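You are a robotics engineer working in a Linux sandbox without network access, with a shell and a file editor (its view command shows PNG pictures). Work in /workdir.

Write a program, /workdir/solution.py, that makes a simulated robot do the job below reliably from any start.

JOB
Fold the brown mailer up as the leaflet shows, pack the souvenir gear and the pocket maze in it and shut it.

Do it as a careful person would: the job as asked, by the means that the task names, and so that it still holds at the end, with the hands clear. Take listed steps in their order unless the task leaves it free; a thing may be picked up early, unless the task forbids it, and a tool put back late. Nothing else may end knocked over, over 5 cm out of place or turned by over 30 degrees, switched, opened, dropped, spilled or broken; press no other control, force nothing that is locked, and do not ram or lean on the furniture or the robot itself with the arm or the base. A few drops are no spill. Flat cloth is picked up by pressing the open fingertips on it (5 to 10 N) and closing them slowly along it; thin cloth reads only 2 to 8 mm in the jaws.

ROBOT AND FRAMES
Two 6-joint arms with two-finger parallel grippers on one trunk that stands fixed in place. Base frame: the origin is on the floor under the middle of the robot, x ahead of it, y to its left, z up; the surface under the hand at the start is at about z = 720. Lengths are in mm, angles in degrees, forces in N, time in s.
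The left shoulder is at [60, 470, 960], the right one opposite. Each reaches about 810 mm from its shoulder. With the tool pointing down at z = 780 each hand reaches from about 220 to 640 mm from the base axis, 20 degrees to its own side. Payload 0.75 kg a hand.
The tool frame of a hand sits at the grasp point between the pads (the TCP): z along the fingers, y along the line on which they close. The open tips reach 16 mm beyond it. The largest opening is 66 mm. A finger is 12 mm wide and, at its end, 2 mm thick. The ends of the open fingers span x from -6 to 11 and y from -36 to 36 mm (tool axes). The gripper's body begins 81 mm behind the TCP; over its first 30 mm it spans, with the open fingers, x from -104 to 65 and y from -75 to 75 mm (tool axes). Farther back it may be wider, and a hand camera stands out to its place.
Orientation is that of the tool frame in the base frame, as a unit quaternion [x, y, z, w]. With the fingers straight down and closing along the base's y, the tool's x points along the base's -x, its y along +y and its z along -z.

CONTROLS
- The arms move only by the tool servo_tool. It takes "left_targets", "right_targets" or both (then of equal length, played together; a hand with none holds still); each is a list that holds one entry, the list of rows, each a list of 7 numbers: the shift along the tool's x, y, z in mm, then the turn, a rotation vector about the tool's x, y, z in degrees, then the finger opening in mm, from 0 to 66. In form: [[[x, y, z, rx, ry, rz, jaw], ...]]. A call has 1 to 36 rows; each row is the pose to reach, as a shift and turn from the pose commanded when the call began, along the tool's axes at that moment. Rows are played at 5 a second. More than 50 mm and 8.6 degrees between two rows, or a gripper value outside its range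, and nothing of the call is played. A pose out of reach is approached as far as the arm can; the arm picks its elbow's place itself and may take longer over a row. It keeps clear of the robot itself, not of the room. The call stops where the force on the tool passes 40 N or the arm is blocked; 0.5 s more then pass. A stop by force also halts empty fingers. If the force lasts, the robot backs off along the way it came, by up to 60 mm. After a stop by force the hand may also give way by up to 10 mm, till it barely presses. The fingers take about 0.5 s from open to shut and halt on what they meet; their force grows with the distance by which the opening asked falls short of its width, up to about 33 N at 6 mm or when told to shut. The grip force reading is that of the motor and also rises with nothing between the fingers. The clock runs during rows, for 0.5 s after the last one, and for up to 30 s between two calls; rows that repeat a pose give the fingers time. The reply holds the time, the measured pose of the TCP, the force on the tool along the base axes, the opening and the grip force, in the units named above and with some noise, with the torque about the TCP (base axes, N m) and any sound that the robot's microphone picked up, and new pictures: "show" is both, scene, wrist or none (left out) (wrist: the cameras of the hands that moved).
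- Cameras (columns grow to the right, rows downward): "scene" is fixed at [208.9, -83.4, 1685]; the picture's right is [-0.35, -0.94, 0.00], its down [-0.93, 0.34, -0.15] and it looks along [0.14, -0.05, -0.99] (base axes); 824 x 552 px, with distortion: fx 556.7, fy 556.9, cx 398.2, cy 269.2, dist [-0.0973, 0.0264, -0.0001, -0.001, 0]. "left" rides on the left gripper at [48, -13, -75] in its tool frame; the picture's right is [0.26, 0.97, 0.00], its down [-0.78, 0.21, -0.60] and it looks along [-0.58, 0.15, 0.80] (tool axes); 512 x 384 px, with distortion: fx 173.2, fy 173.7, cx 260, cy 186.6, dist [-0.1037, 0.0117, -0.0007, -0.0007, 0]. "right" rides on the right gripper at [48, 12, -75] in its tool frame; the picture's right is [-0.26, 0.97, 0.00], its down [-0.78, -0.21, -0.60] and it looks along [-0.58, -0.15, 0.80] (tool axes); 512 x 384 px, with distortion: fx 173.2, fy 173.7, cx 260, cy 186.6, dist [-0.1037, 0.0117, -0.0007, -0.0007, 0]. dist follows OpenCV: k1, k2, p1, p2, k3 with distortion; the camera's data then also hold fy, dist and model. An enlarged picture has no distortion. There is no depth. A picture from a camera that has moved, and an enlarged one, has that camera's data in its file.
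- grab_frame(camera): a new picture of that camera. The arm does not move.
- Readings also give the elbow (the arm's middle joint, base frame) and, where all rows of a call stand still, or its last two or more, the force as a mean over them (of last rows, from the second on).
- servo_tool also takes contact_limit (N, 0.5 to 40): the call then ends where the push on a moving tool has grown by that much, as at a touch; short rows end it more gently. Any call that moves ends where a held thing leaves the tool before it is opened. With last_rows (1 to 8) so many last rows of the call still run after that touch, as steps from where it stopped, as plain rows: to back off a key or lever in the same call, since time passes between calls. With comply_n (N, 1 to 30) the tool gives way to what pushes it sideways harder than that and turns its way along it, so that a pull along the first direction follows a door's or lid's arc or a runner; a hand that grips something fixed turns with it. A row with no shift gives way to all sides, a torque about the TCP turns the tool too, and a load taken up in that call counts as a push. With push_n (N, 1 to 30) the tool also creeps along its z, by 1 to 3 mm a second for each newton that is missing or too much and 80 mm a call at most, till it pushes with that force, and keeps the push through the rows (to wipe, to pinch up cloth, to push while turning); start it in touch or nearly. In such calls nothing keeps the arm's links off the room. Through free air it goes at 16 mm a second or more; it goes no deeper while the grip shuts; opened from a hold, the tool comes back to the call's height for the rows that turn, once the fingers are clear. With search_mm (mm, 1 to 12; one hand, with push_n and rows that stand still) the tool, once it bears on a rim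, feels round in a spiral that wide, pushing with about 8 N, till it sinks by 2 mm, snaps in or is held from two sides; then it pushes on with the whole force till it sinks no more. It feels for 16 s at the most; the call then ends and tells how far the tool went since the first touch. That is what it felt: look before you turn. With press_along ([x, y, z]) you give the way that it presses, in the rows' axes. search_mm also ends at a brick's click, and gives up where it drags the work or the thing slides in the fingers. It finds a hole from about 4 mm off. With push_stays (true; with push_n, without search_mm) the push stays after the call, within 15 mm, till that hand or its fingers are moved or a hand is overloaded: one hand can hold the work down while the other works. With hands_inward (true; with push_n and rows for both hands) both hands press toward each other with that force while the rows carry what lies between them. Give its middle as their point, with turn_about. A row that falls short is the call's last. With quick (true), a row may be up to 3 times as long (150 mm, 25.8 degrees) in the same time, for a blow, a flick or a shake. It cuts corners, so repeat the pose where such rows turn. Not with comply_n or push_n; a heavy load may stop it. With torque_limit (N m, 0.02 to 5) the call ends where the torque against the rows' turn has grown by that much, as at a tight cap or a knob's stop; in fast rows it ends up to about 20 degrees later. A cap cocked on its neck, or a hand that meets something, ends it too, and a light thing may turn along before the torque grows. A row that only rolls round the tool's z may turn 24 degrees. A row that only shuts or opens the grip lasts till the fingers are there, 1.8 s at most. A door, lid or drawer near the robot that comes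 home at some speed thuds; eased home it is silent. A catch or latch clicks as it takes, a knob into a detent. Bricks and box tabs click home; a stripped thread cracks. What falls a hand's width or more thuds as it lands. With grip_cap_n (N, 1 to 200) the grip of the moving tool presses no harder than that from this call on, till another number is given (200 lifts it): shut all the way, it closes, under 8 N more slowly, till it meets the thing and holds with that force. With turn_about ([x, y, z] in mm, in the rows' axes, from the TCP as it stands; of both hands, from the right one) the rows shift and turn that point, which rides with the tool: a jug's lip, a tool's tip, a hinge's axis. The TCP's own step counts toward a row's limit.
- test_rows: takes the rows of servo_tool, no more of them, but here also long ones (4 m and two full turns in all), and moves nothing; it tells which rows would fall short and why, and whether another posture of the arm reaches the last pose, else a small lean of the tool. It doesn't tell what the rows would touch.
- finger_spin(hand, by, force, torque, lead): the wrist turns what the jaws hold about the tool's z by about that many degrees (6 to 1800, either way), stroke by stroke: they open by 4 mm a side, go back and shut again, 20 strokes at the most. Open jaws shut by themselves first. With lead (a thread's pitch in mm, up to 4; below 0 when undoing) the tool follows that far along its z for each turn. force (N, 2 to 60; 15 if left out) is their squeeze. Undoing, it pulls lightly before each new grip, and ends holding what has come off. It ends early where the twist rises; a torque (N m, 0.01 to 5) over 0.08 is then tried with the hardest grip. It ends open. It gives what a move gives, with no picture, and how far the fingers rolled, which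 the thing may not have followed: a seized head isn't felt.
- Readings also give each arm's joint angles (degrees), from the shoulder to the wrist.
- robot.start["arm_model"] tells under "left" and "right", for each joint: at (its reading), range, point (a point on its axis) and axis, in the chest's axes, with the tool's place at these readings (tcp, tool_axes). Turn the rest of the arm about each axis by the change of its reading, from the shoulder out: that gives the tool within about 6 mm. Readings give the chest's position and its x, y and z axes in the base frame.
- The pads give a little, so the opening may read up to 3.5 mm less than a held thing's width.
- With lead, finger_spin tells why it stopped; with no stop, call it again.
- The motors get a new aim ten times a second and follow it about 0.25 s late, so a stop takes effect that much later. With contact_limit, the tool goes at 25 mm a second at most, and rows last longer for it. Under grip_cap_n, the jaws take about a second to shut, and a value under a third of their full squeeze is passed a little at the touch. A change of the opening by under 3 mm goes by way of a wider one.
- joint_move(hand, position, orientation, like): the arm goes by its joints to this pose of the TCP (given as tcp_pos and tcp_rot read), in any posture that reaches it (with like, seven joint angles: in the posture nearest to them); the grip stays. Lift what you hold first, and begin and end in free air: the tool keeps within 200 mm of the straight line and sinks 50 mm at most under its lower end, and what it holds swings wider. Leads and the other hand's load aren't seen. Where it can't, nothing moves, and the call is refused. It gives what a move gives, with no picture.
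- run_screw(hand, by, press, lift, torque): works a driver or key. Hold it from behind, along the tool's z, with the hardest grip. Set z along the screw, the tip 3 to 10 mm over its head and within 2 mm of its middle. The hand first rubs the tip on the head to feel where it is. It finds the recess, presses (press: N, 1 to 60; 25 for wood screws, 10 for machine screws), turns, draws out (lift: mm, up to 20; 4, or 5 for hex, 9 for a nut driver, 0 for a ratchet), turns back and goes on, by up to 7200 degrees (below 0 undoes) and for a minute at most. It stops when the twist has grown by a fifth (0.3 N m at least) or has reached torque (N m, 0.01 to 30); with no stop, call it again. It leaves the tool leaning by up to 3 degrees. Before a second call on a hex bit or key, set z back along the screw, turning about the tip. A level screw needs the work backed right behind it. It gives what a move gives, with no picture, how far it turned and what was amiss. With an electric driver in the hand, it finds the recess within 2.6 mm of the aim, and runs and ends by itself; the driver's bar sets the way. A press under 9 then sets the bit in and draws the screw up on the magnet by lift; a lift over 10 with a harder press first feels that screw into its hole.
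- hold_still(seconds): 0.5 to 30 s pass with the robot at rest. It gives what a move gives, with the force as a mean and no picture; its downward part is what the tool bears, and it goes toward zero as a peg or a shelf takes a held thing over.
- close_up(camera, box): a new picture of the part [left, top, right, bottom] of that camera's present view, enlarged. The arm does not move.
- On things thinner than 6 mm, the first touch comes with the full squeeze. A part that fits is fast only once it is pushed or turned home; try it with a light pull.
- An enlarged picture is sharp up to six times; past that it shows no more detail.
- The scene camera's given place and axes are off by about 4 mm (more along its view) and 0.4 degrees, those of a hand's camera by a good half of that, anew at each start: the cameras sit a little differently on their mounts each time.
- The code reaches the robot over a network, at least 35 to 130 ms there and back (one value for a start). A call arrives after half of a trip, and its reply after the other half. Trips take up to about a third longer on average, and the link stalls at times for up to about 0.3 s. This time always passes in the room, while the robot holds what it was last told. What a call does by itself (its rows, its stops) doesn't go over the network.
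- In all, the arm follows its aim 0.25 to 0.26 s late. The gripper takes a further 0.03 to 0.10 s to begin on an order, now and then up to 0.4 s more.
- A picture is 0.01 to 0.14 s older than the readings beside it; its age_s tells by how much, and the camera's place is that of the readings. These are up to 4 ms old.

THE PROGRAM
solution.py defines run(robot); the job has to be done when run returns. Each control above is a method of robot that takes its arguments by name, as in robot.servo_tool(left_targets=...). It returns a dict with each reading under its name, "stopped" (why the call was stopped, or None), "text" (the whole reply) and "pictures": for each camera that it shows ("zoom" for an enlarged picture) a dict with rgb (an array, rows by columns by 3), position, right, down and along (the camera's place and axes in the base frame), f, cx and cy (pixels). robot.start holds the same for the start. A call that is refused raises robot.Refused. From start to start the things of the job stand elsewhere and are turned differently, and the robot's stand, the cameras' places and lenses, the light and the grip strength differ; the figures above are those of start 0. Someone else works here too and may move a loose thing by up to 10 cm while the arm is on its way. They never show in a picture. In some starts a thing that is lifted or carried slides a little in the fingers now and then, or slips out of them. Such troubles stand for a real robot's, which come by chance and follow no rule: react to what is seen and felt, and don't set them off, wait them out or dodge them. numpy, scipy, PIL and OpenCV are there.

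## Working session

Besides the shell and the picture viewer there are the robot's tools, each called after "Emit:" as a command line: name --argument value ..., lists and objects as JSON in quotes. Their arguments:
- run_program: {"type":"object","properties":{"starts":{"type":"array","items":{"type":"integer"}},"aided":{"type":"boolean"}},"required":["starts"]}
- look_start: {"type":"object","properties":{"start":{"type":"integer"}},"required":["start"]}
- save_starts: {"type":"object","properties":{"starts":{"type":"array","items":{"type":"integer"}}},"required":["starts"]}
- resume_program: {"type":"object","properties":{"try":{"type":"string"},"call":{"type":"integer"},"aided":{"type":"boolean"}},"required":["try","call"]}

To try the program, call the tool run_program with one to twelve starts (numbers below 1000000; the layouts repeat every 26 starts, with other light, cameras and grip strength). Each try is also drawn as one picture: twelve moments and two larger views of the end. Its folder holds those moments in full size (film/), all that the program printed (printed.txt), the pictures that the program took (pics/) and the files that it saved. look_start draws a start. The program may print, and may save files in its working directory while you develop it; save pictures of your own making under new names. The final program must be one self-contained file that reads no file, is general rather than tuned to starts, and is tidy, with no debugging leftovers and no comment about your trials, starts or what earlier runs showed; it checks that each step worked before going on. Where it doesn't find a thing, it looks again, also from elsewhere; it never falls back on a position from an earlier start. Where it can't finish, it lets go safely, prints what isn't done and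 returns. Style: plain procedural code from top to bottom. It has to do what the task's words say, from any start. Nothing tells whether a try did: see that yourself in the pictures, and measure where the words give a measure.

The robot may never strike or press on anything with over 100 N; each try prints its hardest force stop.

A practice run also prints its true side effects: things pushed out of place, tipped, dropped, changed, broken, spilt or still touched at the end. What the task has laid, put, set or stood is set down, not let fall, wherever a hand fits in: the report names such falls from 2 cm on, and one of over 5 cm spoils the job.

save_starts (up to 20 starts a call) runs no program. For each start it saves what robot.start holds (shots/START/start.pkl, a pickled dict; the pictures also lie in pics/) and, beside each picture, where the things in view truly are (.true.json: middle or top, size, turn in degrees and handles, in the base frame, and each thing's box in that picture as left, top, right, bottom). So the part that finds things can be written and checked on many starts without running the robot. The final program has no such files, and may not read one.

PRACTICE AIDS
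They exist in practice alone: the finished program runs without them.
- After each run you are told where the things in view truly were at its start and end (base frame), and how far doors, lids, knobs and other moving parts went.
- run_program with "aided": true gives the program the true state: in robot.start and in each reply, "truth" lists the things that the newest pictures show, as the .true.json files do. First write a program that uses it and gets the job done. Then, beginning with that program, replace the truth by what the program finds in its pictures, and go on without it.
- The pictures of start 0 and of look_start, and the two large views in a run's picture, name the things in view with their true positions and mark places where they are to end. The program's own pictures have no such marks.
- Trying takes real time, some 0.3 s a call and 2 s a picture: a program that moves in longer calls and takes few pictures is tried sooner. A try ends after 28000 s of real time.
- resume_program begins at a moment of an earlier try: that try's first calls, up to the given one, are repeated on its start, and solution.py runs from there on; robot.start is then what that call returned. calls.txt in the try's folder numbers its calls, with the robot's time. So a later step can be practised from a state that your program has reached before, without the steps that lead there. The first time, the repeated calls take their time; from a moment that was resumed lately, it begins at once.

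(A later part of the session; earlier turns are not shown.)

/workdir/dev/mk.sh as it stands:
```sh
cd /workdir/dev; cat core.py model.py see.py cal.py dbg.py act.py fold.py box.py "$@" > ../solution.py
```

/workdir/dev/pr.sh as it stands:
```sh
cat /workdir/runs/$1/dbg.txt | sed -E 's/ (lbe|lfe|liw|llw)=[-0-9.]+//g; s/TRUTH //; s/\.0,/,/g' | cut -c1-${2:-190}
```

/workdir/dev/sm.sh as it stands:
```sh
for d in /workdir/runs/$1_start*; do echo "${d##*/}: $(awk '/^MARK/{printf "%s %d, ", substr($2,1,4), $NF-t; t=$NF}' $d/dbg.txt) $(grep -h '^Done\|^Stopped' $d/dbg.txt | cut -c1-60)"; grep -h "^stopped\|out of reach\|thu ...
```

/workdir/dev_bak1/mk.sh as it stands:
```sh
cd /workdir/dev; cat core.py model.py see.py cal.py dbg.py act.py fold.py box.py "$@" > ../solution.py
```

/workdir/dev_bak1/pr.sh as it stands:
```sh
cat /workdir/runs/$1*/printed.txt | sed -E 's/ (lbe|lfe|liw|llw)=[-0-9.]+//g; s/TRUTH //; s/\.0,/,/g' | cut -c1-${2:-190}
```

```bash
cd /workdir/dev; cat box.py
```

```text
# ---------------------------------------------------------------- the side walls

def release():
    """Takes off the hand that holds the mailer still."""
    if S["holder"]:
        (h, what), S["holder"] = S["holder"], None
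        if what == "front":
            bear(h, 0)
            grip(h, 30)
        unpress(h)


def pinch(h):
    """Has this hand hold the front wall upright and bear down on it."""
    def pinching(angle):
        return at(h, on("front", angle, [48, -90.4, CARD / 2]), rx(min(90 - angle, 12)) @ lean(20, 0, -90))

    for _ in range(3):
        if S["holder"] == (h, "front"):
            return
        release()
        rest(OTHER[h])
        survey(h, {"front": 4, "back": 4})
        T = pinching(fold("front"))
        swing(h, lifted(T, 70), jaw=44)
        move(h, T, step=15)
        learn(h)
        grip(h, 0)
        st(h, "pinched")  #D
        S["holder"] = (h, "front")
        if 1.2 < width(h) < 8:
            bear(h, 12)
            move(h, pinching(90), step=3)
            S["folds"]["front"] = 90
            return
        release()
    raise Failed("the front wall could not be held")


def raise_side(h):
    """Forks under the side flap and swings the outer wall up against the ears."""
    def fork(angle, r):
        return at(h, [88.3 + r * cos(angle), 0, 4.0 + r * sin(angle)], lean(57), (2.5, -33, 16))

    pinch(OTHER[h])
    survey(h, {"back": 4, f"{h} inner": 3})
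    swing(h, lifted(fork(0, 140), 60), jaw=66)
    move(h, lifted(fork(0, 140), 8), step=15)
    settle(h)
    move(h, [fork(0, 136), fork(0, 106)], step=6)
    play({h: [fork(a, 102) for a in np.arange(2, 46, 3)] + [fork(a, 100) for a in np.arange(48, 101, 4)]})
    st(h, "top"); err(h)  #D
    call("hold_still", seconds=3)
    play({h: [fork(a, 100) for a in np.arange(96, 50, -6)]})
    move(h, lifted(S["aim"][h], 30, 40))
    survey(h, {"back": 4, f"{h} outer": 10}, [{f"{h} outer": 42}, {f"{h} outer": 0}])


def straddling(h, u, w, tilt=15.0, spin=180.0, fore=8.0, v=-23.0):
    """The pose of the open hand with the inner fingertip at this place and the other one outside it."""
    return at(h, [u, v, w], lean(tilt, fore, spin), (2.5, -33, 16))


def on_side(top, inner, reach):
    """The place on the inner wall's face, this far from its crease, with the outer wall upright."""
    return apply(placed("right inner", {"right outer": 90, "right top": top, "right inner": inner}), [154.1 + reach, 0, 0])[::2]


def lean_on(h, down, inward=0.0):
    S["load"][h] = (S["box"][:3, :3] @ [-SIDE[h] * inward, 0, -down], TIP)


def roll_side(h):
    """Rolls the flap over the ears, squeezes it low down so that the tabs slide to their slots, and rocks them in."""
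    def clamp(tilt):
        return at(h, [86, -16, 11], lean(tilt, 8, 180))

    swing(h, lifted(straddling(h, 190, 42, spin=202, fore=0), 50), jaw=66)
    move(h, [straddling(h, u, w, spin=spin, fore=fore)
             for u, w, spin, fore in ((190, 42, 202, 0), (160, 55, 200, 2), (123, 74, 196, 5), (92, 79, 192, 8))], step=8)
    for tops, down, inward in ((range(-10, 26, 5), 3, 6), (range(30, 61, 5), 6, 4), (range(65, 91, 5), 8, 2)):
        lean_on(h, down, inward)
        play({h: [straddling(h, *on_side(top, 32, 13), spin=190) for top in tops]})
    truth("swept", (h,)); err(h)  #D
    call("hold_still", seconds=2)
    lean_on(h, 4)
    play({h: [straddling(h, *on_side(90, 36 + 22 * f, 13 + 39 * f), 15 - 12 * f, 190 - 10 * f, 8, -23 + 7 * f) for f in np.linspace(0, 1, 14)]})
    lean_on(h, 0)
    move(h, clamp(0))
    grip(h, 0, 7)
    grip(h, 0, 16)
    truth("squeezed", (h,)); err(h)  #D
    lean_on(h, 6)
    move(h, [clamp(6), clamp(-7), clamp(6), clamp(-7)], rest=1)
    truth("rocked", (h,)); err(h)  #D
    lean_on(h, 0)
    move(h, clamp(-2))
    grip(h, 44)
    move(h, [lifted(clamp(10), 10), lifted(clamp(18), 85)])


def side_at(h, outer, top, inner):
    return {f"{h} outer": outer, f"{h} top": top, f"{h} inner": inner}


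def close_side(h):
    pinch(OTHER[h])
    survey(h, {"back": 4})
    S["clicks"] = 0
    if fold(f"{h} top") < 70:
        if not S["locked"]:
            push_back(h, 92, 3)
        roll_side(h)
        survey(h, {"back": 4}, [side_at(h, 90, 85, 95), side_at(h, 51, 50, 50)])
    if fold(f"{h} top") > 70:
        press(h, at(h, [84, -25, 63], lean(15, 8, 225)), 22)
        truth("pressed", (h,)); err(h)  #D
        unpress(h)
        if S["clicks"] >= 2:
            S["locked"].append(h)


# ---------------------------------------------------------------- packing

PACK_PLACE = pose([338, 40, TABLE], rz(-90))
BEDS = ((-32, 13, 5, 0), (27, -6, -3, 20))


def slide_box():
    """Moves the box by its front wall to where it is packed and shut."""
    pinch("right")
    rest("left")
    bear("right", 4)
    play({"right": [box @ inv(S["box"]) @ S["aim"]["right"] for box in glide(PACK_PLACE)[1:]]})
    S["box"] = PACK_PLACE
    release()
    survey("right", {"back": 4})


def packed(name):
    return (np.abs(apply(inv(S["box"]), [*S["items"][name], TABLE])[:2]) < [70, 42]).all()


def look_inside(h, name):
    """Notes the thing's place if the hand's camera shows it on the box's floor."""
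    view = snapshot(h)
    floor = apply(S["box"], block((-78, 78), (-50, 50), (14, 14), step=2))
    hit = sample(view[name].astype(np.float32), project(view, view["C"], floor[None]))[0] > 0.5
    print("inside", name, hit.sum(), apply(inv(S["box"]), floor[hit].mean(0)) if hit.any() else "")  #D
    if hit.sum() > 120:
        S["items"][name] = floor[hit].mean(0)[:2]
    return hit.sum() > 120


def pack(name):
    """Fetches a thing from the outer parking place, round the wing, and sets it down on the box's floor."""
    h, pitch = "right", 15
    carry(name, PARKING[1])
    if not pick(h, name, S["box"][:3, :3] @ lean(0, pitch, 180)):
        return
    taken = [apply(inv(S["box"]), [*S["items"][other], TABLE])[0] for other in ITEMS if packed(other)]
    u, v, out, yaw = BEDS[bool(taken and taken[0] < 0)]
    T = at(h, [u, v, CARD + 8 + 4 * sin(pitch)], rz(yaw) @ lean(out, pitch, 180))
    way = [at(h, [*place, 82], lean(0, pitch, 180)) for place in ((188, 140), (188, 30), (150, v))]
    if not move(h, [*way, lifted(T, 72)], step=25) and holds(h) and not move(h, lifted(T, 26), step=15):
        learn(h)
        move(h, T, step=5, rest=1)
    st(h, "down"); err(h)  #D
    if holds(h):
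        grip(h, width(h) + 8)
    move(h, lifted(S["aim"][h], max(0, TABLE + 135 - S["aim"][h][2, 3]), 20), step=15)
    grip(h, 66)
    inside = look_inside(h, name)
    survey(h, {"back": 3})
    if not inside and not look_inside(h, name):
        rest(h)
        find_item(name)


# ---------------------------------------------------------------- the lid

def hold_wall(h):
    """Has this hand lean on the outer edge of its side wall with both open fingertips."""
    if S["holder"] != (h, "side"):
        release()
        survey(h, {"back": 3})
        press(h, at(h, [89.5, -5, 62], lean(40, 4, 90)), 22, 46)
        S["holder"] = (h, "side")
        err(h, "holding")  #D


def on_lid(part, angle):
    return placed(part, {**S["folds"], part: angle})


def fold_tuck():
    """Takes the tuck flap by its side and turns it over like a key."""
    def key(angle):
        F = on_lid("tuck", angle)
        return at(h, apply(F, [52, 241, CARD / 2]), F[:3, :3] @ rx(-90) @ lean(75, 0, 90))

    h = "right"
    hold_wall("left")
    survey(h, {"back": 3, "lid": 2})
    first = fold("tuck")
    swing(h, lifted(key(first), 0, 110), jaw=50)
    move(h, key(first), step=20)
    learn(h)
    grip(h, 0)
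    play({h: [key(a) for a in np.r_[first:125:5, 125]]})
    st(h, "turned"); err(h)  #D
    call("hold_still", seconds=3)
    play({h: [key(a) for a in range(120, 69, -7)]})
    grip(h, 24)
    move(h, lifted(S["aim"][h], 0, 100))
    survey(h, {"back": 3, "lid": 2, "tuck": 12}, [{"tuck": 69}, {"tuck": 0}])


def turn_wing(h):
    """Takes a wing from above and turns it as far as the tuck flap allows."""
    def key(angle):
        F = on_lid("right wing", angle)
        return at(h, apply(F, [112, 176, CARD / 2]), F[:3, :3] @ axes([-sin(30), -cos(30), 0], [0, 0, 1]))

    first = fold(f"{h} wing")
    swing(h, lifted(key(first), 0, 70), jaw=44)
    move(h, key(first), step=15)
    learn(h)
    grip(h, 0)
    play({h: [key(a) for a in np.r_[first:72:4, 72]]}, rest=5)
    st(h, "turned"); err(h)  #D
    play({h: [key(a) for a in range(66, 41, -6)]})
    grip(h, 20)
    move(h, lifted(S["aim"][h], 0, 70))
    S["folds"][f"{h} wing"] = 36


def squeeze_wing(h):
    """Leads a wing round with the front finger and squeezes it toward the lid, far enough for it to spring back to square."""
    def fork(angle, jaw):
        F = on_lid("lid", fold("lid"))
        place = apply(F, [77 + 37 * cos(angle), 170, CARD / 2 + 37 * sin(angle) + 6 * max(cos(angle), 0)])
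        return at(h, place, F[:3, :3] @ rx(-90) @ lean(68, 0, -90), (2.5, jaw / 2, 16))

    swing(h, lifted(fork(5, 52), 0, 80), jaw=52)
    move(h, fork(5, 52), step=20)
    learn(h)
    play({h: [fork(a, 52) for a in range(12, 101, 4)]})
    angles, jaws = (104, 108, 112, 118, 126, 134, 142, 149), (48, 44, 40, 37, 33.5, 30, 26.5, 23)
    play({h: [fork(a, jaw) for a, jaw in zip(angles, jaws)]}, {h: jaws}, rest=2)
    truth("squeezed", (h,)); err(h)  #D
    call("hold_still", seconds=5)
    play({h: [fork(a, jaw) for a, jaw in zip(angles[::-1], jaws[::-1])]}, {h: jaws[::-1]})
    move(h, [fork(80, 48), lifted(fork(80, 48), 0, 80)], step=10)


def fold_wing(h):
    name = f"{h} wing"
    hold_wall(OTHER[h])
    survey(h, {"back": 3, "lid": 2})
    if fold(name) < 30:
        turn_wing(h)
    squeeze_wing(h)
    view = survey(h, {"back": 3, "lid": 2}, [{name: 86}], (((85, -80, 170), lean(5, 25, -90)), *POSTS))
    note_unfolded(view, name, (10, 36, 55))


def on_shutting(part, slope, tuck, r):
    """The place on the outside of the lid or the tuck flap, this far from its crease, with the lid sloping up by this angle."""
    return apply(placed(part, {"back": 90, "lid": 90 - slope, "tuck": tuck}), [15, PANELS[part][2] + r, 0])


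def astride(h, slope, r, tuck=None):
    """The pose with the rear fingertip on the lid, and the opening; with an angle for the tuck flap, the front one is on that."""
    rear = on_shutting("lid", slope, 0, r)
    span = np.array([0, -66.0, 0]) if tuck is None else on_shutting("tuck", slope, tuck, 35) - rear
    jaw = np.linalg.norm(span)
    return at(h, rear, rx(np.degrees(np.arctan2(-span[2], -span[1]))) @ lean(8, 0, -90), (6, -jaw / 2, 16)), jaw


def lead_lid(h, stations):
    """Moves astride the lid through these stations. False if something holds the hand back."""
    poses, jaws = zip(*(astride(h, *station) for station in stations))
    stopped = play({h: poses}, {h: jaws}, rest=1)
    truth(f"lid {stations[-1]}", (h,)); err(h)  #D
    return not stopped and gap(tool(h), poses[-1])[0] < 12


def shut_lid():
    """Lowers the lid till the wings are in, bends the tuck flap in behind the front wall and presses the lid home."""
    h = "left"
    hold_wall("right")
    survey(h, {"back": 3, "lid": 3})
    first = max(180 - fold("back") - fold("lid"), 36)
    swing(h, lifted(astride(h, first + 12, 86)[0], 60), jaw=66)
    move(h, astride(h, first + 12, 86)[0], step=15)
    learn(h)
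    slopes = np.linspace(first + 6, 36, 21)
    if all(lead_lid(h, [(a, 86) for a in part]) for part in np.split(slopes, 3)):
        lean_on(h, 3)
        bend = [(36, 82), (36, 78), (36, 74), (36, 68, 62), *((36, 65, tuck) for tuck in (70, 79, 88, 96, 104, 111, 118))]
        enter = [*((a, 65, 118) for a in range(34, 25, -2)), (24, 65, 116), (22, 65, 112), (21, 65, 104), (21, 65, 96)]
        lower = [(20, 65, 86), (19, 65, 74), (18, 68), *((a, min(88 - a, 80)) for a in range(16, -3, -2))]
        if all(lead_lid(h, stations) for stations in (bend, enter, lower)):
            bear(h, 6)
            call("hold_still", seconds=5)
    unpress(h)
    release()
    rest(OTHER[h])
    survey(h, {"lid": 5}, [{"back": 90, "lid": 90, "tuck": 88}, {"back": 90, "lid": 54, "tuck": 56}, {"back": 90, "lid": 10}])
```

```bash
cd /workdir/dev; sh mk.sh main.py; cp -r /workdir/dev /workdir/dev_bak2; sh sm.sh 064; grep -h "short" /workdir/runs/06[345]*/dbg.txt | cut -c1-330 | head -20
```

```text
064_start1: end 115,  Stopped: the pocket maze could not be moved. Not done: fold 
064_start16: laid 215, cent 97, prie 97, wall 92, ears 124, rais 98, clos 71, clos 74, pack 108, wing 170, end 172,  Stopped: the lid does not stay shut. Not done: shut the mail
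064_start18: laid 144, cent 105, prie 98, wall 96, ears 128, rais 106, clos 74, clos 80, pack 111, wing 178, end 61,  Done.
064_start2: laid 185, cent 102, prie 102, wall 94, ears 126, rais 104, clos 73, clos 78, pack 110, wing 174, end 95,  Done.
      TEXT 596 ["left hand : row 7 (row 7: the arm would meet the robot's body; short by 7.0 mm and 1.0 degrees)"]
064_start21: laid 280, cent 102, prie 93, wall 91, ears 126, rais 98, clos 72, clos 76, pack 102, wing 173, end 111,  Done.
      TEXT 632 ["left hand : row 7 (row 7: the arm would meet the robot's body; short by 6.0 mm and 1.0 degrees)"]
      stopped: 634 stopped in row 18 (left hand): the force on the tool passed its limit at 46 N (the readings are from after the stop);
064_start22: end 198,  
064_start25: laid 147, cent 103, prie 98, wall 95, ears 124, rais 98, clos 71, clos 77, pack 111, wing 172, end 58,  Done.
064_start4: laid 179, cent 100, prie 98, wall 94, ears 125, rais 102, clos 73, clos 76, pack 110, wing 224, end 96,  Done.
      TEXT 616 ["left hand : row 6 (row 6: the arm would meet the robot's body; short by 4.0 mm and 1.0 degrees)"]
      stopped: 618 stopped in row 8 (left hand): the force on the tool passed its limit at 48 N (the readings are from after the stop); 
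064_start5: laid 336, end 94,  Stopped: the mailer was not made out. Not done: fold the mai
      TEXT 184 ["right hand : row 2 (row 2: the arm would meet the robot's body; short by 24.0 mm and 0.0 degrees)"]
      TEXT 185 ["right hand : row 1 (row 1: the arm would meet the robot's body; short by 5.0 mm and 0.0 degrees)"]
      TEXT 186 ["right hand : row 1 (row 1: the arm would meet the robot's body; short by 43.0 mm and 5.0 degrees)"]
064_start6: end 150,  Stopped: the souvenir gear could not be moved. Not done: fol
      TEXT 69 ["right hand : row 2 (row 2: the arm would meet the robot's body; short by 3.0 mm and 1.0 degrees)"]
064_start8: laid 274, cent 103, prie 96, wall 92, ears 126, rais 103, clos 72, clos 78, pack 114, wing 172, end 59,  Done.
064_start9: laid 221, cent 100, prie 94, wall 95, ears 126, rais 103, clos 73, clos 76, pack 116, wing 175, end 59,  Done.
TEXT 596 ["left hand out of reach, approached as far as the arm can: row 7 (row 7: the arm would meet the robot's body; short by 7.0 mm and 1.0 degrees)"]
TEXT 632 ["left hand out of reach, approached as far as the arm can: row 7 (row 7: the arm would meet the robot's body; short by 6.0 mm and 1.0 degrees)"]
TEXT 616 ["left hand out of reach, approached as far as the arm can: row 6 (row 6: the arm would meet the robot's body; short by 4.0 mm and 1.0 degrees)"]
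TEXT 184 ["right hand out of reach, approached as far as the arm can: row 2 (row 2: the arm would meet the robot's body; short by 24.0 mm and 0.0 degrees)"]
TEXT 185 ["right hand out of reach, approached as far as the arm can: row 1 (row 1: the arm would meet the robot's body; short by 5.0 mm and 0.0 degrees)"]
TEXT 186 ["right hand out of reach, approached as far as the arm can: row 1 (row 1: the arm would meet the robot's body; short by 43.0 mm and 5.0 degrees)"]
TEXT 69 ["right hand out of reach, approached as far as the arm can: row 2 (row 2: the arm would meet the robot's body; short by 3.0 mm and 1.0 degrees)"]
right hand would fall short: row 2 (row 2: the arm would meet the robot's body; short by 3.0 mm and 0.0 degrees; no clear posture reaches the last pose from here; it does with the tool turned by [-9.0, 11.0, -5.0] degrees about the base axes)
```

```bash
cd /workdir/dev; sh pr.sh 064_start5 230 | head -70; cat r3.py
```

```text
0.44 0.85 0.41 detour left [5, 23, 18, 25] 25
0.96 0.16 detour left [19, 20] 20
0.28 0.25 0.74 0.57 detour right [5, 22, 18, 25] 25
0.98 0.47 detour right [19, 20] 20
0.36 0.16 detour left [16, 22] 22
0.31 detour left [19, 22] 22
0.21 detour left [-17, -1, -6, 4] 4
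0.24 0.18 detour left [-3, 2] 2
0.09 0.25 detour right [16, 22] 22
0.44 detour right [17, 22] 22
0.38 detour right [-19, -1, -5, 4] 4
0.31 0.15 detour right [-3, 2] 2
0.19 0.78 0.64 0.83 detour left [24, 25] 25
0.99 0.21 0.82 0.88 0.74 0.99 detour right [23, 25] 25
0.87 0.54 0.36 calib 2.906763748583111 [  0.3  -0.3   0.1  -0.4   0.4  -3.5  -0.7  -0.6   4.8   0.2  -0.    0.1  -0.9   0.1  -0.3   4.6  -0.2  -0.2  -0.2   0.8   0.4  -0.6   0.3   0.2 -58.7  35.4 -11.1] [286.8  21. ]
found souvenir gear [ 321.3 -284.1] (420, -130, 870)
found pocket maze [ 441.6 -142.5] (270, -130, 880)
  fit left 0.94 [299.8 105.5] -94.0 moved [4.5 2.8] 
survey [300, 105, 722.0] -94.0 0 
pick pocket maze right [ 1.1  0.9 -9.9] [ 441.6 -142.5] None [491, -5, 731.0]
found pocket maze [493.4  -3.1] (360, -30, 900)
pick pocket maze right [ 3.6  3.9 -8.5] [493.4  -3.1] [491.3  -2.3] [491, -5, 731.0]
gripped j52.9 g31.1 F[ 9.2 -7.9  3.8] [300, 105, 722.0] -94.0 0 
carried pocket maze [ 491.6 -130.2]
pick souvenir gear right [ 0.3  4.1 -9.1] [ 321.3 -284.1] [ 324.1 -276.3] [323, -282, 728.0]
gripped j53.2 g30.9 F[ 2.4 -4.3  4.6] [300, 105, 722.0] -94.0 0 
carried souvenir gear [521.7 -70.9]
 [300, 105, 722.0] -94.0 0 
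MARK laid out call 161 t 336.3
  fit left 0.97 [301.3 105.4] -94.0 moved [-0.   1.5] 
shut j57.3 g8.6 F[-0.4 -0.1 21.7] [301, 105, 722.0] -94.0 0 
rolled j46.7 g8.6 F[-11.2 -10.6  24.4] [301, 105, 722.0] -94.0 0
  fit left 0.93 [299.5 103.2] -95.3 moved [ 2.3 -1.6] lw=10.5
survey [301, 103, 722.0] -95.0 0
  fit left 0.97 [301.7 103.2] -95.5 moved [-0.2  2.2] 
TEXT 184 ["right hand out of reach, approached as far as the arm can: row 2 (row 2: the arm would meet the robot's body; short by 24.0 mm and 0.0 degrees)"]
TEXT 185 ["right hand out of reach, approached as far as the arm can: row 1 (row 1: the arm would meet the robot's body; short by 5.0 mm and 0.0 degrees)"]
TEXT 186 ["right hand out of reach, approached as far as the arm can: row 1 (row 1: the arm would meet the robot's body; short by 43.0 mm and 5.0 degrees)"]
  fit left 0.09 0.07 0.27 0.21 [250.7  23. ] -74.2 moved [ 84.7 -43.1] b=56.3 lw=-0.1
  fit left 0.21 0.16 0.41 0.18 [188.2  81.3] -98.9 moved [  32.7 -110.9] b=35.7 lw=27.9
  fit left 0.05 0.09 0.27 0.13 [235.4 -35.2] -123.1 moved [144.2 -52.8] b=29.6 lw=10.5
Stopped: the mailer was not made out. Not done: fold the mailer; pack the gear and the maze; shut the mailer
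end [189, 84, 723.0] -97.0 31
 None None None 
MARK end call 210 t 430.4


def run(robot):
    begin(robot)
    for h in HANDS: jump(h, pose([330, -300 * SIDE[h], 930], DOWN))
    jump('right', pose([350, -100, 900], DOWN))
    def plat(T,jaw=66):
        finger = FINGER + [0, jaw / 2, 0]
        P0=np.vstack([BODY, finger, finger * [1, -1, 1]]); P=apply(T,P0); d=np.maximum(P[:,0]-170,P[:,2]-852); i=d.argmin()
        return '%.0f'%d[i],P[i].round(),P0[i].round()
    def ok(T0, T):
        rows=[]
        for E in (T0, T):
            D = inv(S['command']['right']) @ E
            rows.append([*D[:3, 3].tolist(), *rotvec(D[:3, :3]).tolist(), 66.0])
        t = robot.test_rows(right_targets=[rows])['text']
        return 'body' not in t, t
    M = rz(-90)
    for tag, R in (('down', DOWN), ('rail', DOWN @ rz(-80)), ('d405', DOWN @ rz(150)), ('hold', M @ lean(45, 5)), ('astride', M @ rx(38) @ lean(8, 0, -90))):
        for y, z in ((30, 740), (-100, 790), (-220, 740)):
            T0 = pose([400, y, z], R); lo, hi = 150., 400.
            for _ in range(7):
                m = (lo + hi) / 2; good, t = ok(T0, pose([m, y, z], R))
                lo, hi = (lo, m) if good else (m, hi)
            print(tag, y, z, round(hi), plat(pose([hi, y, z], R)), leeway('right', pose([hi, y, z], R)).__round__())
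    print(t)
    for tag, R in (('down', DOWN), ('hold', M @ lean(45, 5))):
        lo, hi = 750., 1000.
        for _ in range(7):
            m = (lo + hi) / 2; good, t = ok(pose([350, -50, 950], R), pose([200, -50, m], R))
            lo, hi = (lo, m) if good else (m, hi)
        print('top', tag, hi, plat(pose([200, -50, hi], R)))
```

```bash
cd /workdir/dev; cat /workdir/runs/065*/dbg.txt | cut -c1-200; cat plan.py dry.py p13.py | head -150
```

```text
down 30 740 152 ('-50', array([117.,  71., 802.]), array([ 35.,  41., -62.])) 20
down -100 790 205 ('0', array([170., -59., 852.]), array([ 35.,  41., -62.])) 42
down -220 740 242 ('8', array([ 178., -244.,  836.]), array([ 64., -24., -96.])) 23
rail 30 740 152 ('-76', array([ 92.,  14., 776.]), array([ 26.,  56., -36.])) 20
rail -100 790 238 ('3', array([ 173., -124.,  852.]), array([ 35.,  60., -62.])) 40
rail -220 740 254 ('6', array([ 176., -227.,  841.]), array([  20.,   75., -101.])) 24
d405 30 740 152 ('-64', array([106.,  68., 776.]), array([-21., -56., -36.])) 20
d405 -100 790 152 ('-52', array([118., -67., 800.]), array([-13., -45., -10.])) 34
d405 -220 740 152 ('-64', array([ 106., -182.,  776.]), array([-21., -56., -36.])) 18
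hold 30 740 248 ('6', array([176., -51., 787.]), array([ 64., -24., -96.])) 16
hold -100 790 212 ('-28', array([ 142., -164.,  821.]), array([ 64., -24., -73.])) 24
hold -220 740 248 ('6', array([ 176., -301.,  787.]), array([ 64., -24., -96.])) 23
astride 30 740 296 ('1', array([171., -24., 852.]), array([  30.,   30., -172.])) 17
astride -100 790 296 ('4', array([174., -94., 825.]), array([ -20.,   75., -101.])) 31
astride -220 740 298 ('2', array([ 171., -259.,  854.]), array([  15.,   30., -172.])) 30
right hand would fall short: row 2 (row 2: the arm would meet the robot's body; short by 3.0 mm and 0.0 degrees; no clear posture reaches the last pose from here; it does with the tool turned by [-9.0
top down 792.96875 ('-1', array([169., -10., 842.]), array([ 31.,  40., -49.]))
top hold 849.609375 ('-5', array([ 165., -118.,  847.]), array([ 31., -50., -49.]))
import os
D=os.path.dirname(os.path.abspath(__file__))
exec(open(D+'/core.py').read()); exec(open(D+'/model.py').read())
from scipy.spatial import cKDTree
np.set_printoptions(precision=1,suppress=True,linewidth=200)
def boxpts(x0,x1,y0,y1,z0,z1,st=6):
    g=np.stack(np.meshgrid(*[np.linspace(a,b,max(2,int((b-a)/st)+2)) for a,b in((x0,x1),(y0,y1),(z0,z1))],indexing='ij'),-1)
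    m=np.ones(g.shape[:3],bool); m[1:-1,1:-1,1:-1]=False
    return g[m]
def finger(jaw):
    P=[]
    for z in np.r_[np.arange(16,-20,-2.),np.arange(-20,-77,-4.)]:
        d=16-z; yi=jaw/2+0.095*d; yo=jaw/2+np.interp(d,[0,46,68,92],[2,20.5,27,27])
        x0=np.interp(d,[0,70,76,92],[-3.5,-26,-18,-18]); x1=np.interp(d,[0,66,76,92],[8.5,30,18,18])
        p=boxpts(x0,x1,yi,yo,z,z,4); P+= [p,p*[1,-1,1]]
    return np.unique(np.vstack(P).round(2),axis=0)
PBODY={'rail':boxpts(-20,20,-75,75,-101,-76),'motor':boxpts(-38,22,-22,22,-136,-90),'d405':np.vstack([boxpts(-113,-62,-24,24,-138,-100),boxpts(-62,-38,-24,24,-138,-115)]),
      'cam':np.vstack([boxpts(38,64,-24,24,-96,-73),boxpts(20,40,-16,16,-92,-84)]),'wrist':boxpts(-30,30,-30,30,-215,-136,10)}
_F={}
def cloud(jaw):
    j=int(round(jaw))
    if j not in _F:
        f=finger(j); d=dict(PBODY); d['tip']=f[f[:,2]>4]; d['finger']=f[f[:,2]<=4]; _F[j]=d
    return _F[j]
def armpts(h,q):
    T,pts,pins=chain(h,q); a,b=pts[2],pts[3]; d=unit(b-a); e=unit(np.cross(d,[0,0,1])); f=np.cross(d,e)
    return np.array([a+(b-a)*t+30*(cos(k)*e+sin(k)*f) for t in np.linspace(0,1.05,22) for k in range(0,360,45)])
DT={}
for n,(_,_,_,o) in PANELS.items():
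    im=np.full((900,900),255,np.uint8); cv2.fillPoly(im,[np.round((np.array(o)+450)*16).astype(np.int32)],0,shift=4); DT[n]=cv2.distanceTransform(im,cv2.DIST_L2,5)
ik=solve
def world(h,T,jaw):
    d={k:apply(T,p) for k,p in cloud(jaw).items()}; q=ik(h,T)
    if q is not None: d['arm']=armpts(h,q)
    return d,q
def clear(h,T,jaw,folds,skip=(),other=None):
    """list of (clearance,what)"""
    W,q=world(h,T,jaw); out=[]
    if q is None: return [(-99,'reach')],None
    out+=[((q[2]-28)*1.0,'stretch'),((q[4]-8)*1.5,'q5'),(HIGH[4]-q[4],'q5max'),(165-abs(q[3]),'q4'),(165-abs(q[5]),'q6'),((HIGH[1]-q[1])*2,'q2'),((HIGH[2]-q[2]),'q3')]
    names=list(W); allp=np.vstack([W[k] for k in names]); lab=np.concatenate([[i]*len(W[k]) for i,k in enumerate(names)]); ok=lab!=names.index('tip')
    d=np.where(lab<names.index('tip'),allp[:,2]-720,99); out.append((d.min(),names[lab[d.argmin()]]+'-table'))
    d=np.maximum(allp[:,0]-170,allp[:,2]-852); out.append((d.min(),names[lab[d.argmin()]]+'-platform'))
    for n in PANELS:
        if n=='floor': continue
        p=apply(inv(S['box']@placed(n,folds)),allp); ij=np.clip(np.round(p[:,:2]+450).astype(int),0,899)
        d=np.hypot(DT[n][ij[:,1],ij[:,0]],np.maximum(np.abs(p[:,2]-1.2)-1.2,0))
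        flat=abs(placed(n,folds)[2,2]-1)<1e-3 and placed(n,folds)[2,3]<1
        if flat or any(k in n for k in skip): d=np.where(lab<names.index('tip'),d,99)
        out.append((d.min(),names[lab[d.argmin()]]+'-'+n))
    if other is not None:
        d=other.query(allp[::2])[0]; out.append((d.min(),names[lab[::2][d.argmin()]]+'-other'))
    return sorted(out),q
def tree(h,T,jaw): return cKDTree(np.vstack(list(world(h,T,jaw)[0].values())))
def report(tag,h,frames,skip=(),other=None,n=4):
    best={}; Q=[]
    wh={}
    for T,jaw,folds in frames:
        o,q=clear(h,T,jaw,folds,skip,other); Q.append(q)
        for c,w in o:
            if c<best.get(w,99): best[w]=c; wh[w]=apply(inv(S['box']),T[:3,3]).round().astype(int)
    o=sorted((c,w+str(wh[w]).replace('  ',' ')) for w,c in best.items())
    if tag is not None:
        Qa=np.array([q for q in Q if q is not None]).reshape(-1,6)
        print(tag,' '.join('%s %.0f;'%(w,c) for c,w in o[:n]),'| q3',Qa[:,2].round()[[0,-1]] if len(Qa) else '','q4',Qa[:,3].round()[[0,-1]] if len(Qa) else '','q5min',Qa[:,4].min().round() if len(Qa) else '','q6',Qa[:,5].round()[[0,-1]] if len(Qa) else '')
    return o[0][0]
def draw(hands,folds,name='a'):
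    ims=[]
    for ax in ((0,2),(1,2),(0,1)):
        im=np.full((520,620,3),255,np.uint8)
        def px(P): return np.round(np.c_[310+P[:,ax[0]]*1.1,(470 if ax[1]==2 else 330)-P[:,ax[1]]*1.1]).astype(np.int32)
        for h,T,jaw in hands:
            for p in px(apply(inv(S['box']),np.vstack(list(world(h,T,jaw)[0].values())))): cv2.circle(im,tuple(map(int,p)),0,(200,80,0) if h=='left' else (0,120,0),-1)
        for n,(_,_,_,o) in PANELS.items(): cv2.polylines(im,[px(apply(placed(n,folds),np.c_[o,[1.2]*len(o)]))],True,(0,60,200),1,cv2.LINE_AA)
        ims.append(im)
    cv2.imwrite(f'/workdir/pics/{name}.png',np.hstack(ims))
def setbox(x,y,yaw=-90): S['box']=pose([x,y,720],rz(yaw))
def sym(**k):
    d={}
    for n,a in k.items():
        n=n.replace('_',' ')
        if n in PANELS: d[n]=a
        else:
            for h in HANDS: d[f'{h} {n}']=a
    return d
from plan import *
import plan
G=plan.__dict__
SRC=lambda f:''.join(l for l in open(D+'/'+f) if not l.rstrip().endswith('#D'))
for f in ('see.py','cal.py','act.py','fold.py')+(('box.py',) if os.path.exists(D+'/box.py') else ()): exec(''.join(l for l in open(D+'/'+f) if not l.rstrip().endswith('#D')),G)
REC=[]
def _play(paths,jaws=None,rest=0,**o):
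    for h,p in paths.items():
        jaw=(jaws or {}).get(h,S['jaw'][h]); J=[jaw]*len(p) if np.isscalar(jaw) else list(jaw)+[jaw[-1]]*len(p)
        for T,j in zip(p,J): REC.append((h,T,j))
        S['aim'][h]=p[-1]; S['jaw'][h]=J[len(p)-1]
def _jump(h,T): S['aim'][h]=T
nop=lambda *a,**k: None
G.update(play=_play,jump=_jump,learn=nop,settle=nop,call=nop,st=nop,tr=nop,err=nop,mark=nop,observe=lambda *a,**k: True,survey=nop,tool=lambda h:S['aim'][h])
import builtins; print=builtins.print
def dry(act,box,folds,items=None):
    S.update(box=box.copy(),folds=dict(folds),jaw={h:66 for h in HANDS},load={},aim={h:pose([320,-300*SIDE[h],920],G['DOWN']) for h in HANDS},items=items or {'a':np.array([505.,-62])},now={'left_grip_width':53,'right_grip_width':53})
    REC.clear()
    try: act()
    except Failed as e: return {'fail':(-99,str(e))}
    out={}
    for i,(h,T,j) in enumerate(REC):
        q=solve(h,T)
        if q is None: w=(-np.round(np.linalg.norm(T[:3,3]-WRIST*T[:3,2]-[60,-470*SIDE[h],960])-604),'far@%d'%i)
        else:
            m=np.r_[q-LOW,HIGH-q]; w=(np.round(m.min()),'q%d%s@%d'%(m.argmin()%6+1,'-+'[m.argmin()//6],i))
        if h not in out or w[0]<out[h][0]: out[h]=w
    return out
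def table(tag,act,folds,centre=(355,30),d=12,a=4):
    import builtins
    worst={}
    mid=dry(act,pose([*centre,720],rz(-90)),folds)
    for dx in (-d,d):
        for dy in (-d,d):
            for da in (-a,a):
                for h,w in dry(act,pose([centre[0]+dx,centre[1]+dy,720],rz(-90+da)),folds).items():
                    if h not in worst or w[0]<worst[h][0]: worst[h]=(w[0],w[1],dx,dy,da)
    f=lambda d:' '.join('%s:%s'%(h[0],' '.join(str(x) if isinstance(x,str) else '%d'%x for x in w)) for h,w in sorted(d.items()))
    builtins.print('%-12s'%tag,f(mid),' || ',f(worst))
from plan import *
S['offset']={h:np.zeros(6) for h in HANDS}
S['box']=pose([299,110,720],rz(-90))
def ev(x,show=False):
    v,out,fore,spin=x
    T=at('right',[68,v,CARD],lean(out,fore,spin)); w={}
    for a in (54,66,78,90,100,108):
        o,q=clear('right',T,0,{'back':a,'left wing':15})
        for d,n in o:
            if 'floor' in n or n.endswith(('outer','top','inner','front','front ear')) : continue
            d-=16*('platform' in n)
            if d<w.get(n,(99,))[0]: w[n]=(d,a)
    if show: print(x,[(n,round(d),a) for n,(d,a) in sorted(w.items(),key=lambda x:x[1][0])[:5]])
    return min(d for d,a in w.values())
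import itertools
R=sorted(((ev(x),x) for x in itertools.product((-30,-40),(45,49,53),(-4,2,8),(-30,-15,0))),reverse=True)
for _,x in R[:6]: ev(x,1)
```

```bash
cd /workdir/dev; sh pr.sh 064_start2 250 | tail -42; sh pr.sh 064_start16 250 | grep -A40 "MARK wings" | head -40
```

```text
  probe left wing 36 122 0.03
  probe left wing 55 73 0.02
 None None None 
MARK wings call 559 t 1150.7
  fit left 0.74 [345.6  46.2] -95.6 moved [-3.3  0.6] b=79.6 l=4.0
survey [346, 40, 722.0] -94.0 1 bw=83.1 fw=88.1 low=89.5 lwt=82.5 rbe=89.4 rfe=89.4 riw=96.2 rlw=85.4 row=89.5 rwt=83.1
detour left [7, 21] 21
lid (np.float64(82.43626198479853), 86) [343, 41, 723.0] -93.0 1 bw=87.8 fw=88.1 lwt=82.5 l=9.3 rfe=89.4 riw=96.2 rlw=85.4 row=89.5 rwt=83.1 tf=69.7
 l tip [-12.5  13.2 148.1] err [-1.  4.  2.] rot [0.7 0.2 0.1] F [ 5.7  6.3 -2.3] w 66.0 0.1
lid (np.float64(59.21813099239927), 86) [341, 42, 722.0] -91.0 1 bw=91.3 fw=88.1 lwt=82.6 l=23.0 rfe=89.4 riw=96.2 rlw=85.4 row=89.5 rwt=83.1 tf=69.6
 l tip [-11.7 -17.6 139.4] err [-0.2  6.   4.2] rot [ 0.8 -0.2  0.3] F [ 8.1 10.   0.5] w 66.0 0.1
lid (np.float64(36.0), 86) [333, 46, 721.0] -86.0 0 fw=88.1 lwt=87.9 l=37.6 rfe=89.5 riw=96.2 rlw=87.3 row=89.6 rwt=83.1 tf=63.9
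 l tip [-10.1 -43.6 123.8] err [ 1.4  5.8 11.6] rot [ 0.7 -1.   1. ] F [-4.4 -1.1 14.6] w 66.0 0.6
detour left [20, 25] 25
  fit left 0.29 0.20 0.32 0.71 0.61 0.79 [307.6  54.4] -87.4 moved [ -4.4 -38.6] l=18.8
survey [309, 48, 721.0] -87.0 0 bw=91.3 fw=88.1 low=89.5 lwt=87.9 l=18.0 rfe=89.4 riw=96.2 rlw=85.6 row=89.6 rwt=83.1 tf=68.6
  fit right 0.81 [309.4  50.3] -86.5 moved [4.2 1.6] b=90.2
survey [309, 48, 721.0] -87.0 0 low=89.5 lwt=87.9 l=18.0 rfe=89.4 riw=96.2 rlw=85.6 row=89.6 rwt=83.1 tf=68.6
holding r tip [87.7 -3.9 62.7] err [-1.8  1.1  0.7] rot [-0.5  0.3 -0.9] F [ 5.3 -3.1 23.9] w 46.1 0.0
  fit left 0.86 [308.3  52.8] -87.8 moved [-2.6 -1. ] b=89.6 l=19.7
survey [309, 48, 721.0] -87.0 0 bw=91.3 fw=88.1 low=89.5 lwt=87.9 l=18.0 rfe=89.8 riw=96.2 rlw=85.6 row=90.3 rwt=83.1 tf=68.6
detour left [22, 25] 25
lid (np.float64(64.49009586906584), 86) [309, 48, 721.0] -87.0 0 bw=91.3 fw=88.1 lwt=87.9 l=24.1 rfe=90.0 riw=96.2 rlw=85.6 row=90.4 rwt=83.1 tf=70.2
 l tip [-11.6 -13.6 139.4] err [-0.1  3.   0.6] rot [ 0.6 -0.2 -0. ] F [ 8.3  6.8 -0.3] w 66.3 0.2
lid (np.float64(50.24504793453292), 86) [308, 49, 721.0] -86.0 0 bw=91.3 fw=88.1 lwt=87.9 l=34.2 rfe=89.9 riw=96.2 rlw=88.1 row=90.4 rwt=83.1 tf=70.2
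 l tip [-12.4 -29.  132. ] err [-0.8  5.6  4.5] rot [ 0.6 -0.5  0.2] F [ 7.   6.4 -0.3] w 66.3 0.1
lid (np.float64(36.0), 86) [308, 49, 721.0] -86.0 0 bw=91.3 fw=88.1 lwt=87.9 l=50.9 rfe=90.0 riw=96.2 rlw=88.8 row=90.4 rwt=83.1 tf=70.1
 l tip [-10.9 -46.7 114.4] err [0.6 2.8 2.2] rot [ 0.5 -0.4  0.4] F [0.2 3.  6.2] w 66.3 0.3
lid (36, 65, 118) [308, 49, 721.0] -86.0 0 fw=88.1 lwt=87.9 l=55.8 rfe=90.0 riw=96.2 rlw=88.8 row=90.4 rwt=83.1 tf=115.3
 l tip [-11.7 -19.9  92.2] err [-0.2 -2.  -0.6] rot [-0.2 -0.1  0.1] F [ 3.1 -2.5  5.3] w 39.3 0.8
TEXT 596 ["left hand out of reach, approached as far as the arm can: row 7 (row 7: the arm would meet the robot's body; short by 7.0 mm and 1.0 degrees)"]
lid (21, 65, 96) [308, 49, 721.0] -86.0 0 fw=88.1 lwt=87.9 l=61.4 rfe=90.0 riw=96.2 rlw=88.9 row=90.4 rwt=83.1 tf=113.3
 l tip [-11.5 -23.   80.2] err [0.1 7.5 5.9] rot [ 5.7  0.2 -0.3] F [ 3.3 -1.   3.2] w 44.5 1.2
lid (-2, 80) [308, 49, 721.0] -86.0 0 fw=83.2 lwt=87.9 l=91.4 rfe=90.1 riw=96.2 rlw=89.1 row=90.4 rwt=83.1 tf=88.0
 l tip [-22.4 -47.4  56. ] err [-10.9  13.2  -3.1] rot [5.6 2.2 1.2] F [-10.   -3.8  28.8] w 65.5 0.1
detour left [0, 1] 1
  fit left 0.90 0.80 0.62 [306.9  56.3] -86.5 moved [-3.5 -1.3] l=86.5
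survey [308, 50, 721.0] -86.0 0 bw=91.3 fw=83.2 low=89.5 lwt=87.9 l=91.3 rfe=89.4 riw=96.1 rlw=89.0 row=89.6 rwt=83.1 tf=88.1
Done.
end [308, 50, 721.0] -86.0 0 bw=91.3 fw=83.2 low=89.5 lwt=87.9 l=91.3 rfe=89.4 row=89.6 rwt=83.1 tf=88.1
 None None None 
MARK end call 614 t 1245.8
MARK wings call 577 t 1152.2
  fit left 0.76 [343.2  51.6] -92.9 moved [-3.5 -0.5] b=81.5 l=-2.3
survey [342, 44, 721.0] -92.0 0 bw=83.0 fw=89.1 low=89.6 lwt=80.3 rbe=89.5 rfe=89.5 riw=98.3 rlw=86.2 row=89.9 rwt=80.9
detour left [5, 18] 18
lid (np.float64(85.54668958737865), 86) [342, 45, 722.0] -91.0 0 bw=87.3 fw=89.1 lwt=80.3 l=7.4 rfe=89.6 riw=98.3 rlw=86.2 row=90.1 rwt=80.9 tf=68.1
 l tip [-13.   17.9 148.2] err [-1.5  4.   1.7] rot [ 0.6 -0.1  0.2] F [ 6.6  7.5 -2.3] w 65.9 0.0
lid (np.float64(60.773344793689326), 86) [339, 46, 722.0] -89.0 0 bw=91.3 fw=89.1 lwt=80.5 l=21.5 rfe=89.5 riw=98.3 rlw=86.1 row=89.8 rwt=80.9 tf=68.1
 l tip [-14.1 -17.4 141.3] err [-2.6  4.1  5. ] rot [ 0.8 -0.3  0.3] F [7.9 9.8 0.8] w 65.9 0.1
lid (np.float64(36.0), 86) [338, 47, 721.0] -89.0 0 fw=89.0 lwt=80.5 l=49.4 rfe=89.5 riw=98.3 rlw=88.1 row=89.7 rwt=80.9 tf=68.1
 l tip [-10.5 -47.8 113.1] err [1.  1.7 0.8] rot [ 0.5 -0.2  0.5] F [1.3 2.5 5.1] w 65.9 0.1
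lid (36, 65, 118) [337, 47, 721.0] -88.0 0 fw=89.0 lwt=80.5 l=50.6 rfe=89.5 riw=98.3 rlw=88.0 row=89.6 rwt=80.9 tf=122.4
 l tip [ -9.8 -20.6  93.3] err [ 1.7 -2.8  0.5] rot [-0.3 -0.2  0. ] F [ 9.   3.1 -1.3] w 39.1 0.9
lid (21, 65, 96) [337, 47, 721.0] -88.0 0 fw=89.0 lwt=80.5 l=61.1 rfe=89.5 riw=98.3 rlw=88.3 row=89.6 rwt=80.9 tf=111.2
 l tip [-10.2 -28.2  78.8] err [1.3 2.2 4.5] rot [ 0.4 -0.5 -0. ] F [ 0.3 -1.  -2.4] w 48.7 2.1
lid (-2, 80) [336, 48, 721.0] -88.0 0 fw=89.0 lwt=80.5 l=85.7 rfe=89.5 riw=98.3 rlw=88.8 row=89.6 rwt=80.9 tf=41.1
 l tip [-11.6 -59.3  65.2] err [-0.   1.3  6.1] rot [ 0.5 -0.   0.1] F [-8.6 -2.2 17. ] w 65.6 0.1
detour left [21, 25] 25
  fit left 0.54 0.87 0.49 [336.9  54. ] -88.4 moved [-2.  -6.4] l=54.8
survey [336, 47, 721.0] -88.0 0 bw=91.3 fw=89.3 low=89.6 lwt=80.6 l=53.4 rfe=89.5 riw=98.3 rlw=88.1 row=89.6 rwt=80.9 tf=51.7
  fit right 0.87 [336.5  50.3] -87.0 moved [ 3.7 -0.5] b=90.2
survey [336, 47, 721.0] -88.0 0 low=89.6 lwt=80.6 rfe=89.5 riw=98.3 rlw=88.1 row=89.6 rwt=80.9 tf=51.7
holding r tip [85.5 -2.6 63.3] err [-4.   2.4  1.3] rot [ 0.   0.7 -0.4] F [10.9 -4.5 28.4] w 46.1 1.0
  fit left 0.87 [338.6  55.6] -87.9 moved [-5.2  2.4] b=91.1 l=53.6
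survey [338, 50, 721.0] -88.0 0 bw=91.3 fw=89.3 low=89.6 lwt=80.6 l=53.3 rfe=90.1 riw=98.4 rlw=88.8 row=90.4 rwt=80.8 tf=51.8
lid (np.float64(40.2), 86) [338, 50, 721.0] -88.0 0 bw=91.3 fw=89.3 lwt=80.6 l=53.3 rfe=90.1 riw=98.4 rlw=88.8 row=90.4 rwt=80.8 tf=51.8
 l tip [-13.1 -46.6 116.1] err [-1.6 -1.1 -1. ] rot [-0.   0.1  0.4] F [3.6 2.  2.5] w 66.3 0.0
lid (np.float64(38.1), 86) [338, 50, 721.0] -88.0 0 bw=91.3 fw=89.3 lwt=80.6 l=53.3 rfe=90.1 riw=98.4 rlw=88.8 row=90.4 rwt=80.8 tf=51.8
 l tip [-11.6 -48.4 114. ] err [-0.1 -0.9 -0.7] rot [-0.   0.1  0.3] F [2.4 1.5 2.9] w 66.3 0.1
lid (np.float64(36.0), 86) [338, 50, 721.0] -88.0 0 bw=91.3 fw=89.3 lwt=80.6 l=53.4 rfe=90.1 riw=98.4 rlw=88.8 row=90.4 rwt=80.8 tf=51.8
 l tip [-11.4 -49.6 112. ] err [ 0.1 -0.1 -0.2] rot [ 0.  -0.   0.3] F [1.9 1.7 3.7] w 66.4 0.4
lid (36, 65, 118) [342, 49, 721.0] -90.0 0 fw=89.3 lwt=80.6 l=64.8 rfe=90.0 riw=98.4 rlw=88.9 row=90.4 rwt=80.8 tf=94.3
 l tip [-11.6 -22.6  92.4] err [-0.1 -4.7 -0.4] rot [-0.4  0.1  0.1] F [ 5.7 -1.6  0.3] w 39.7 2.4
lid (21, 65, 96) [343, 49, 721.0] -91.0 0 fw=90.6 lwt=80.6 l=74.5 rfe=90.0 riw=98.4 rlw=89.0 row=90.4 rwt=80.8 tf=75.7
 l tip [-11.6 -31.4  72. ] err [-0.  -1.  -2.3] rot [0.1 0.1 0.3] F [-1.5 -1.9 -4.3] w 49.9 0.4
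lid (-2, 80) [343, 50, 721.0] -91.0 0 fw=90.6 lwt=80.6 l=86.3 rfe=90.0 riw=98.4 rlw=89.0 row=90.4 rwt=80.8 tf=41.7
 l tip [-11.8 -59.3  65.2] err [-0.3  1.3  6.1] rot [0.1 0.  0.5] F [-4.9 -0.5 16.3] w 65.6 0.1
  fit left 0.75 0.87 0.56 [343.1  55.4] -91.1 moved [0.3 4.4] l=55.1
survey [344, 50, 721.0] -91.0 0 bw=91.3 fw=91.3 low=89.6 lwt=80.6 l=54.4 rfe=89.5 riw=98.5 rlw=88.1 row=89.6 rwt=80.7 tf=51.8
  fit right 0.88 [343.9  52.4] -90.2 moved [3.1 0.9] b=90.9
survey [344, 50, 721.0] -91.0 0 low=89.6 lwt=80.6 rfe=89.5 riw=98.5 rlw=88.1 row=89.6 rwt=80.7 tf=51.8
```

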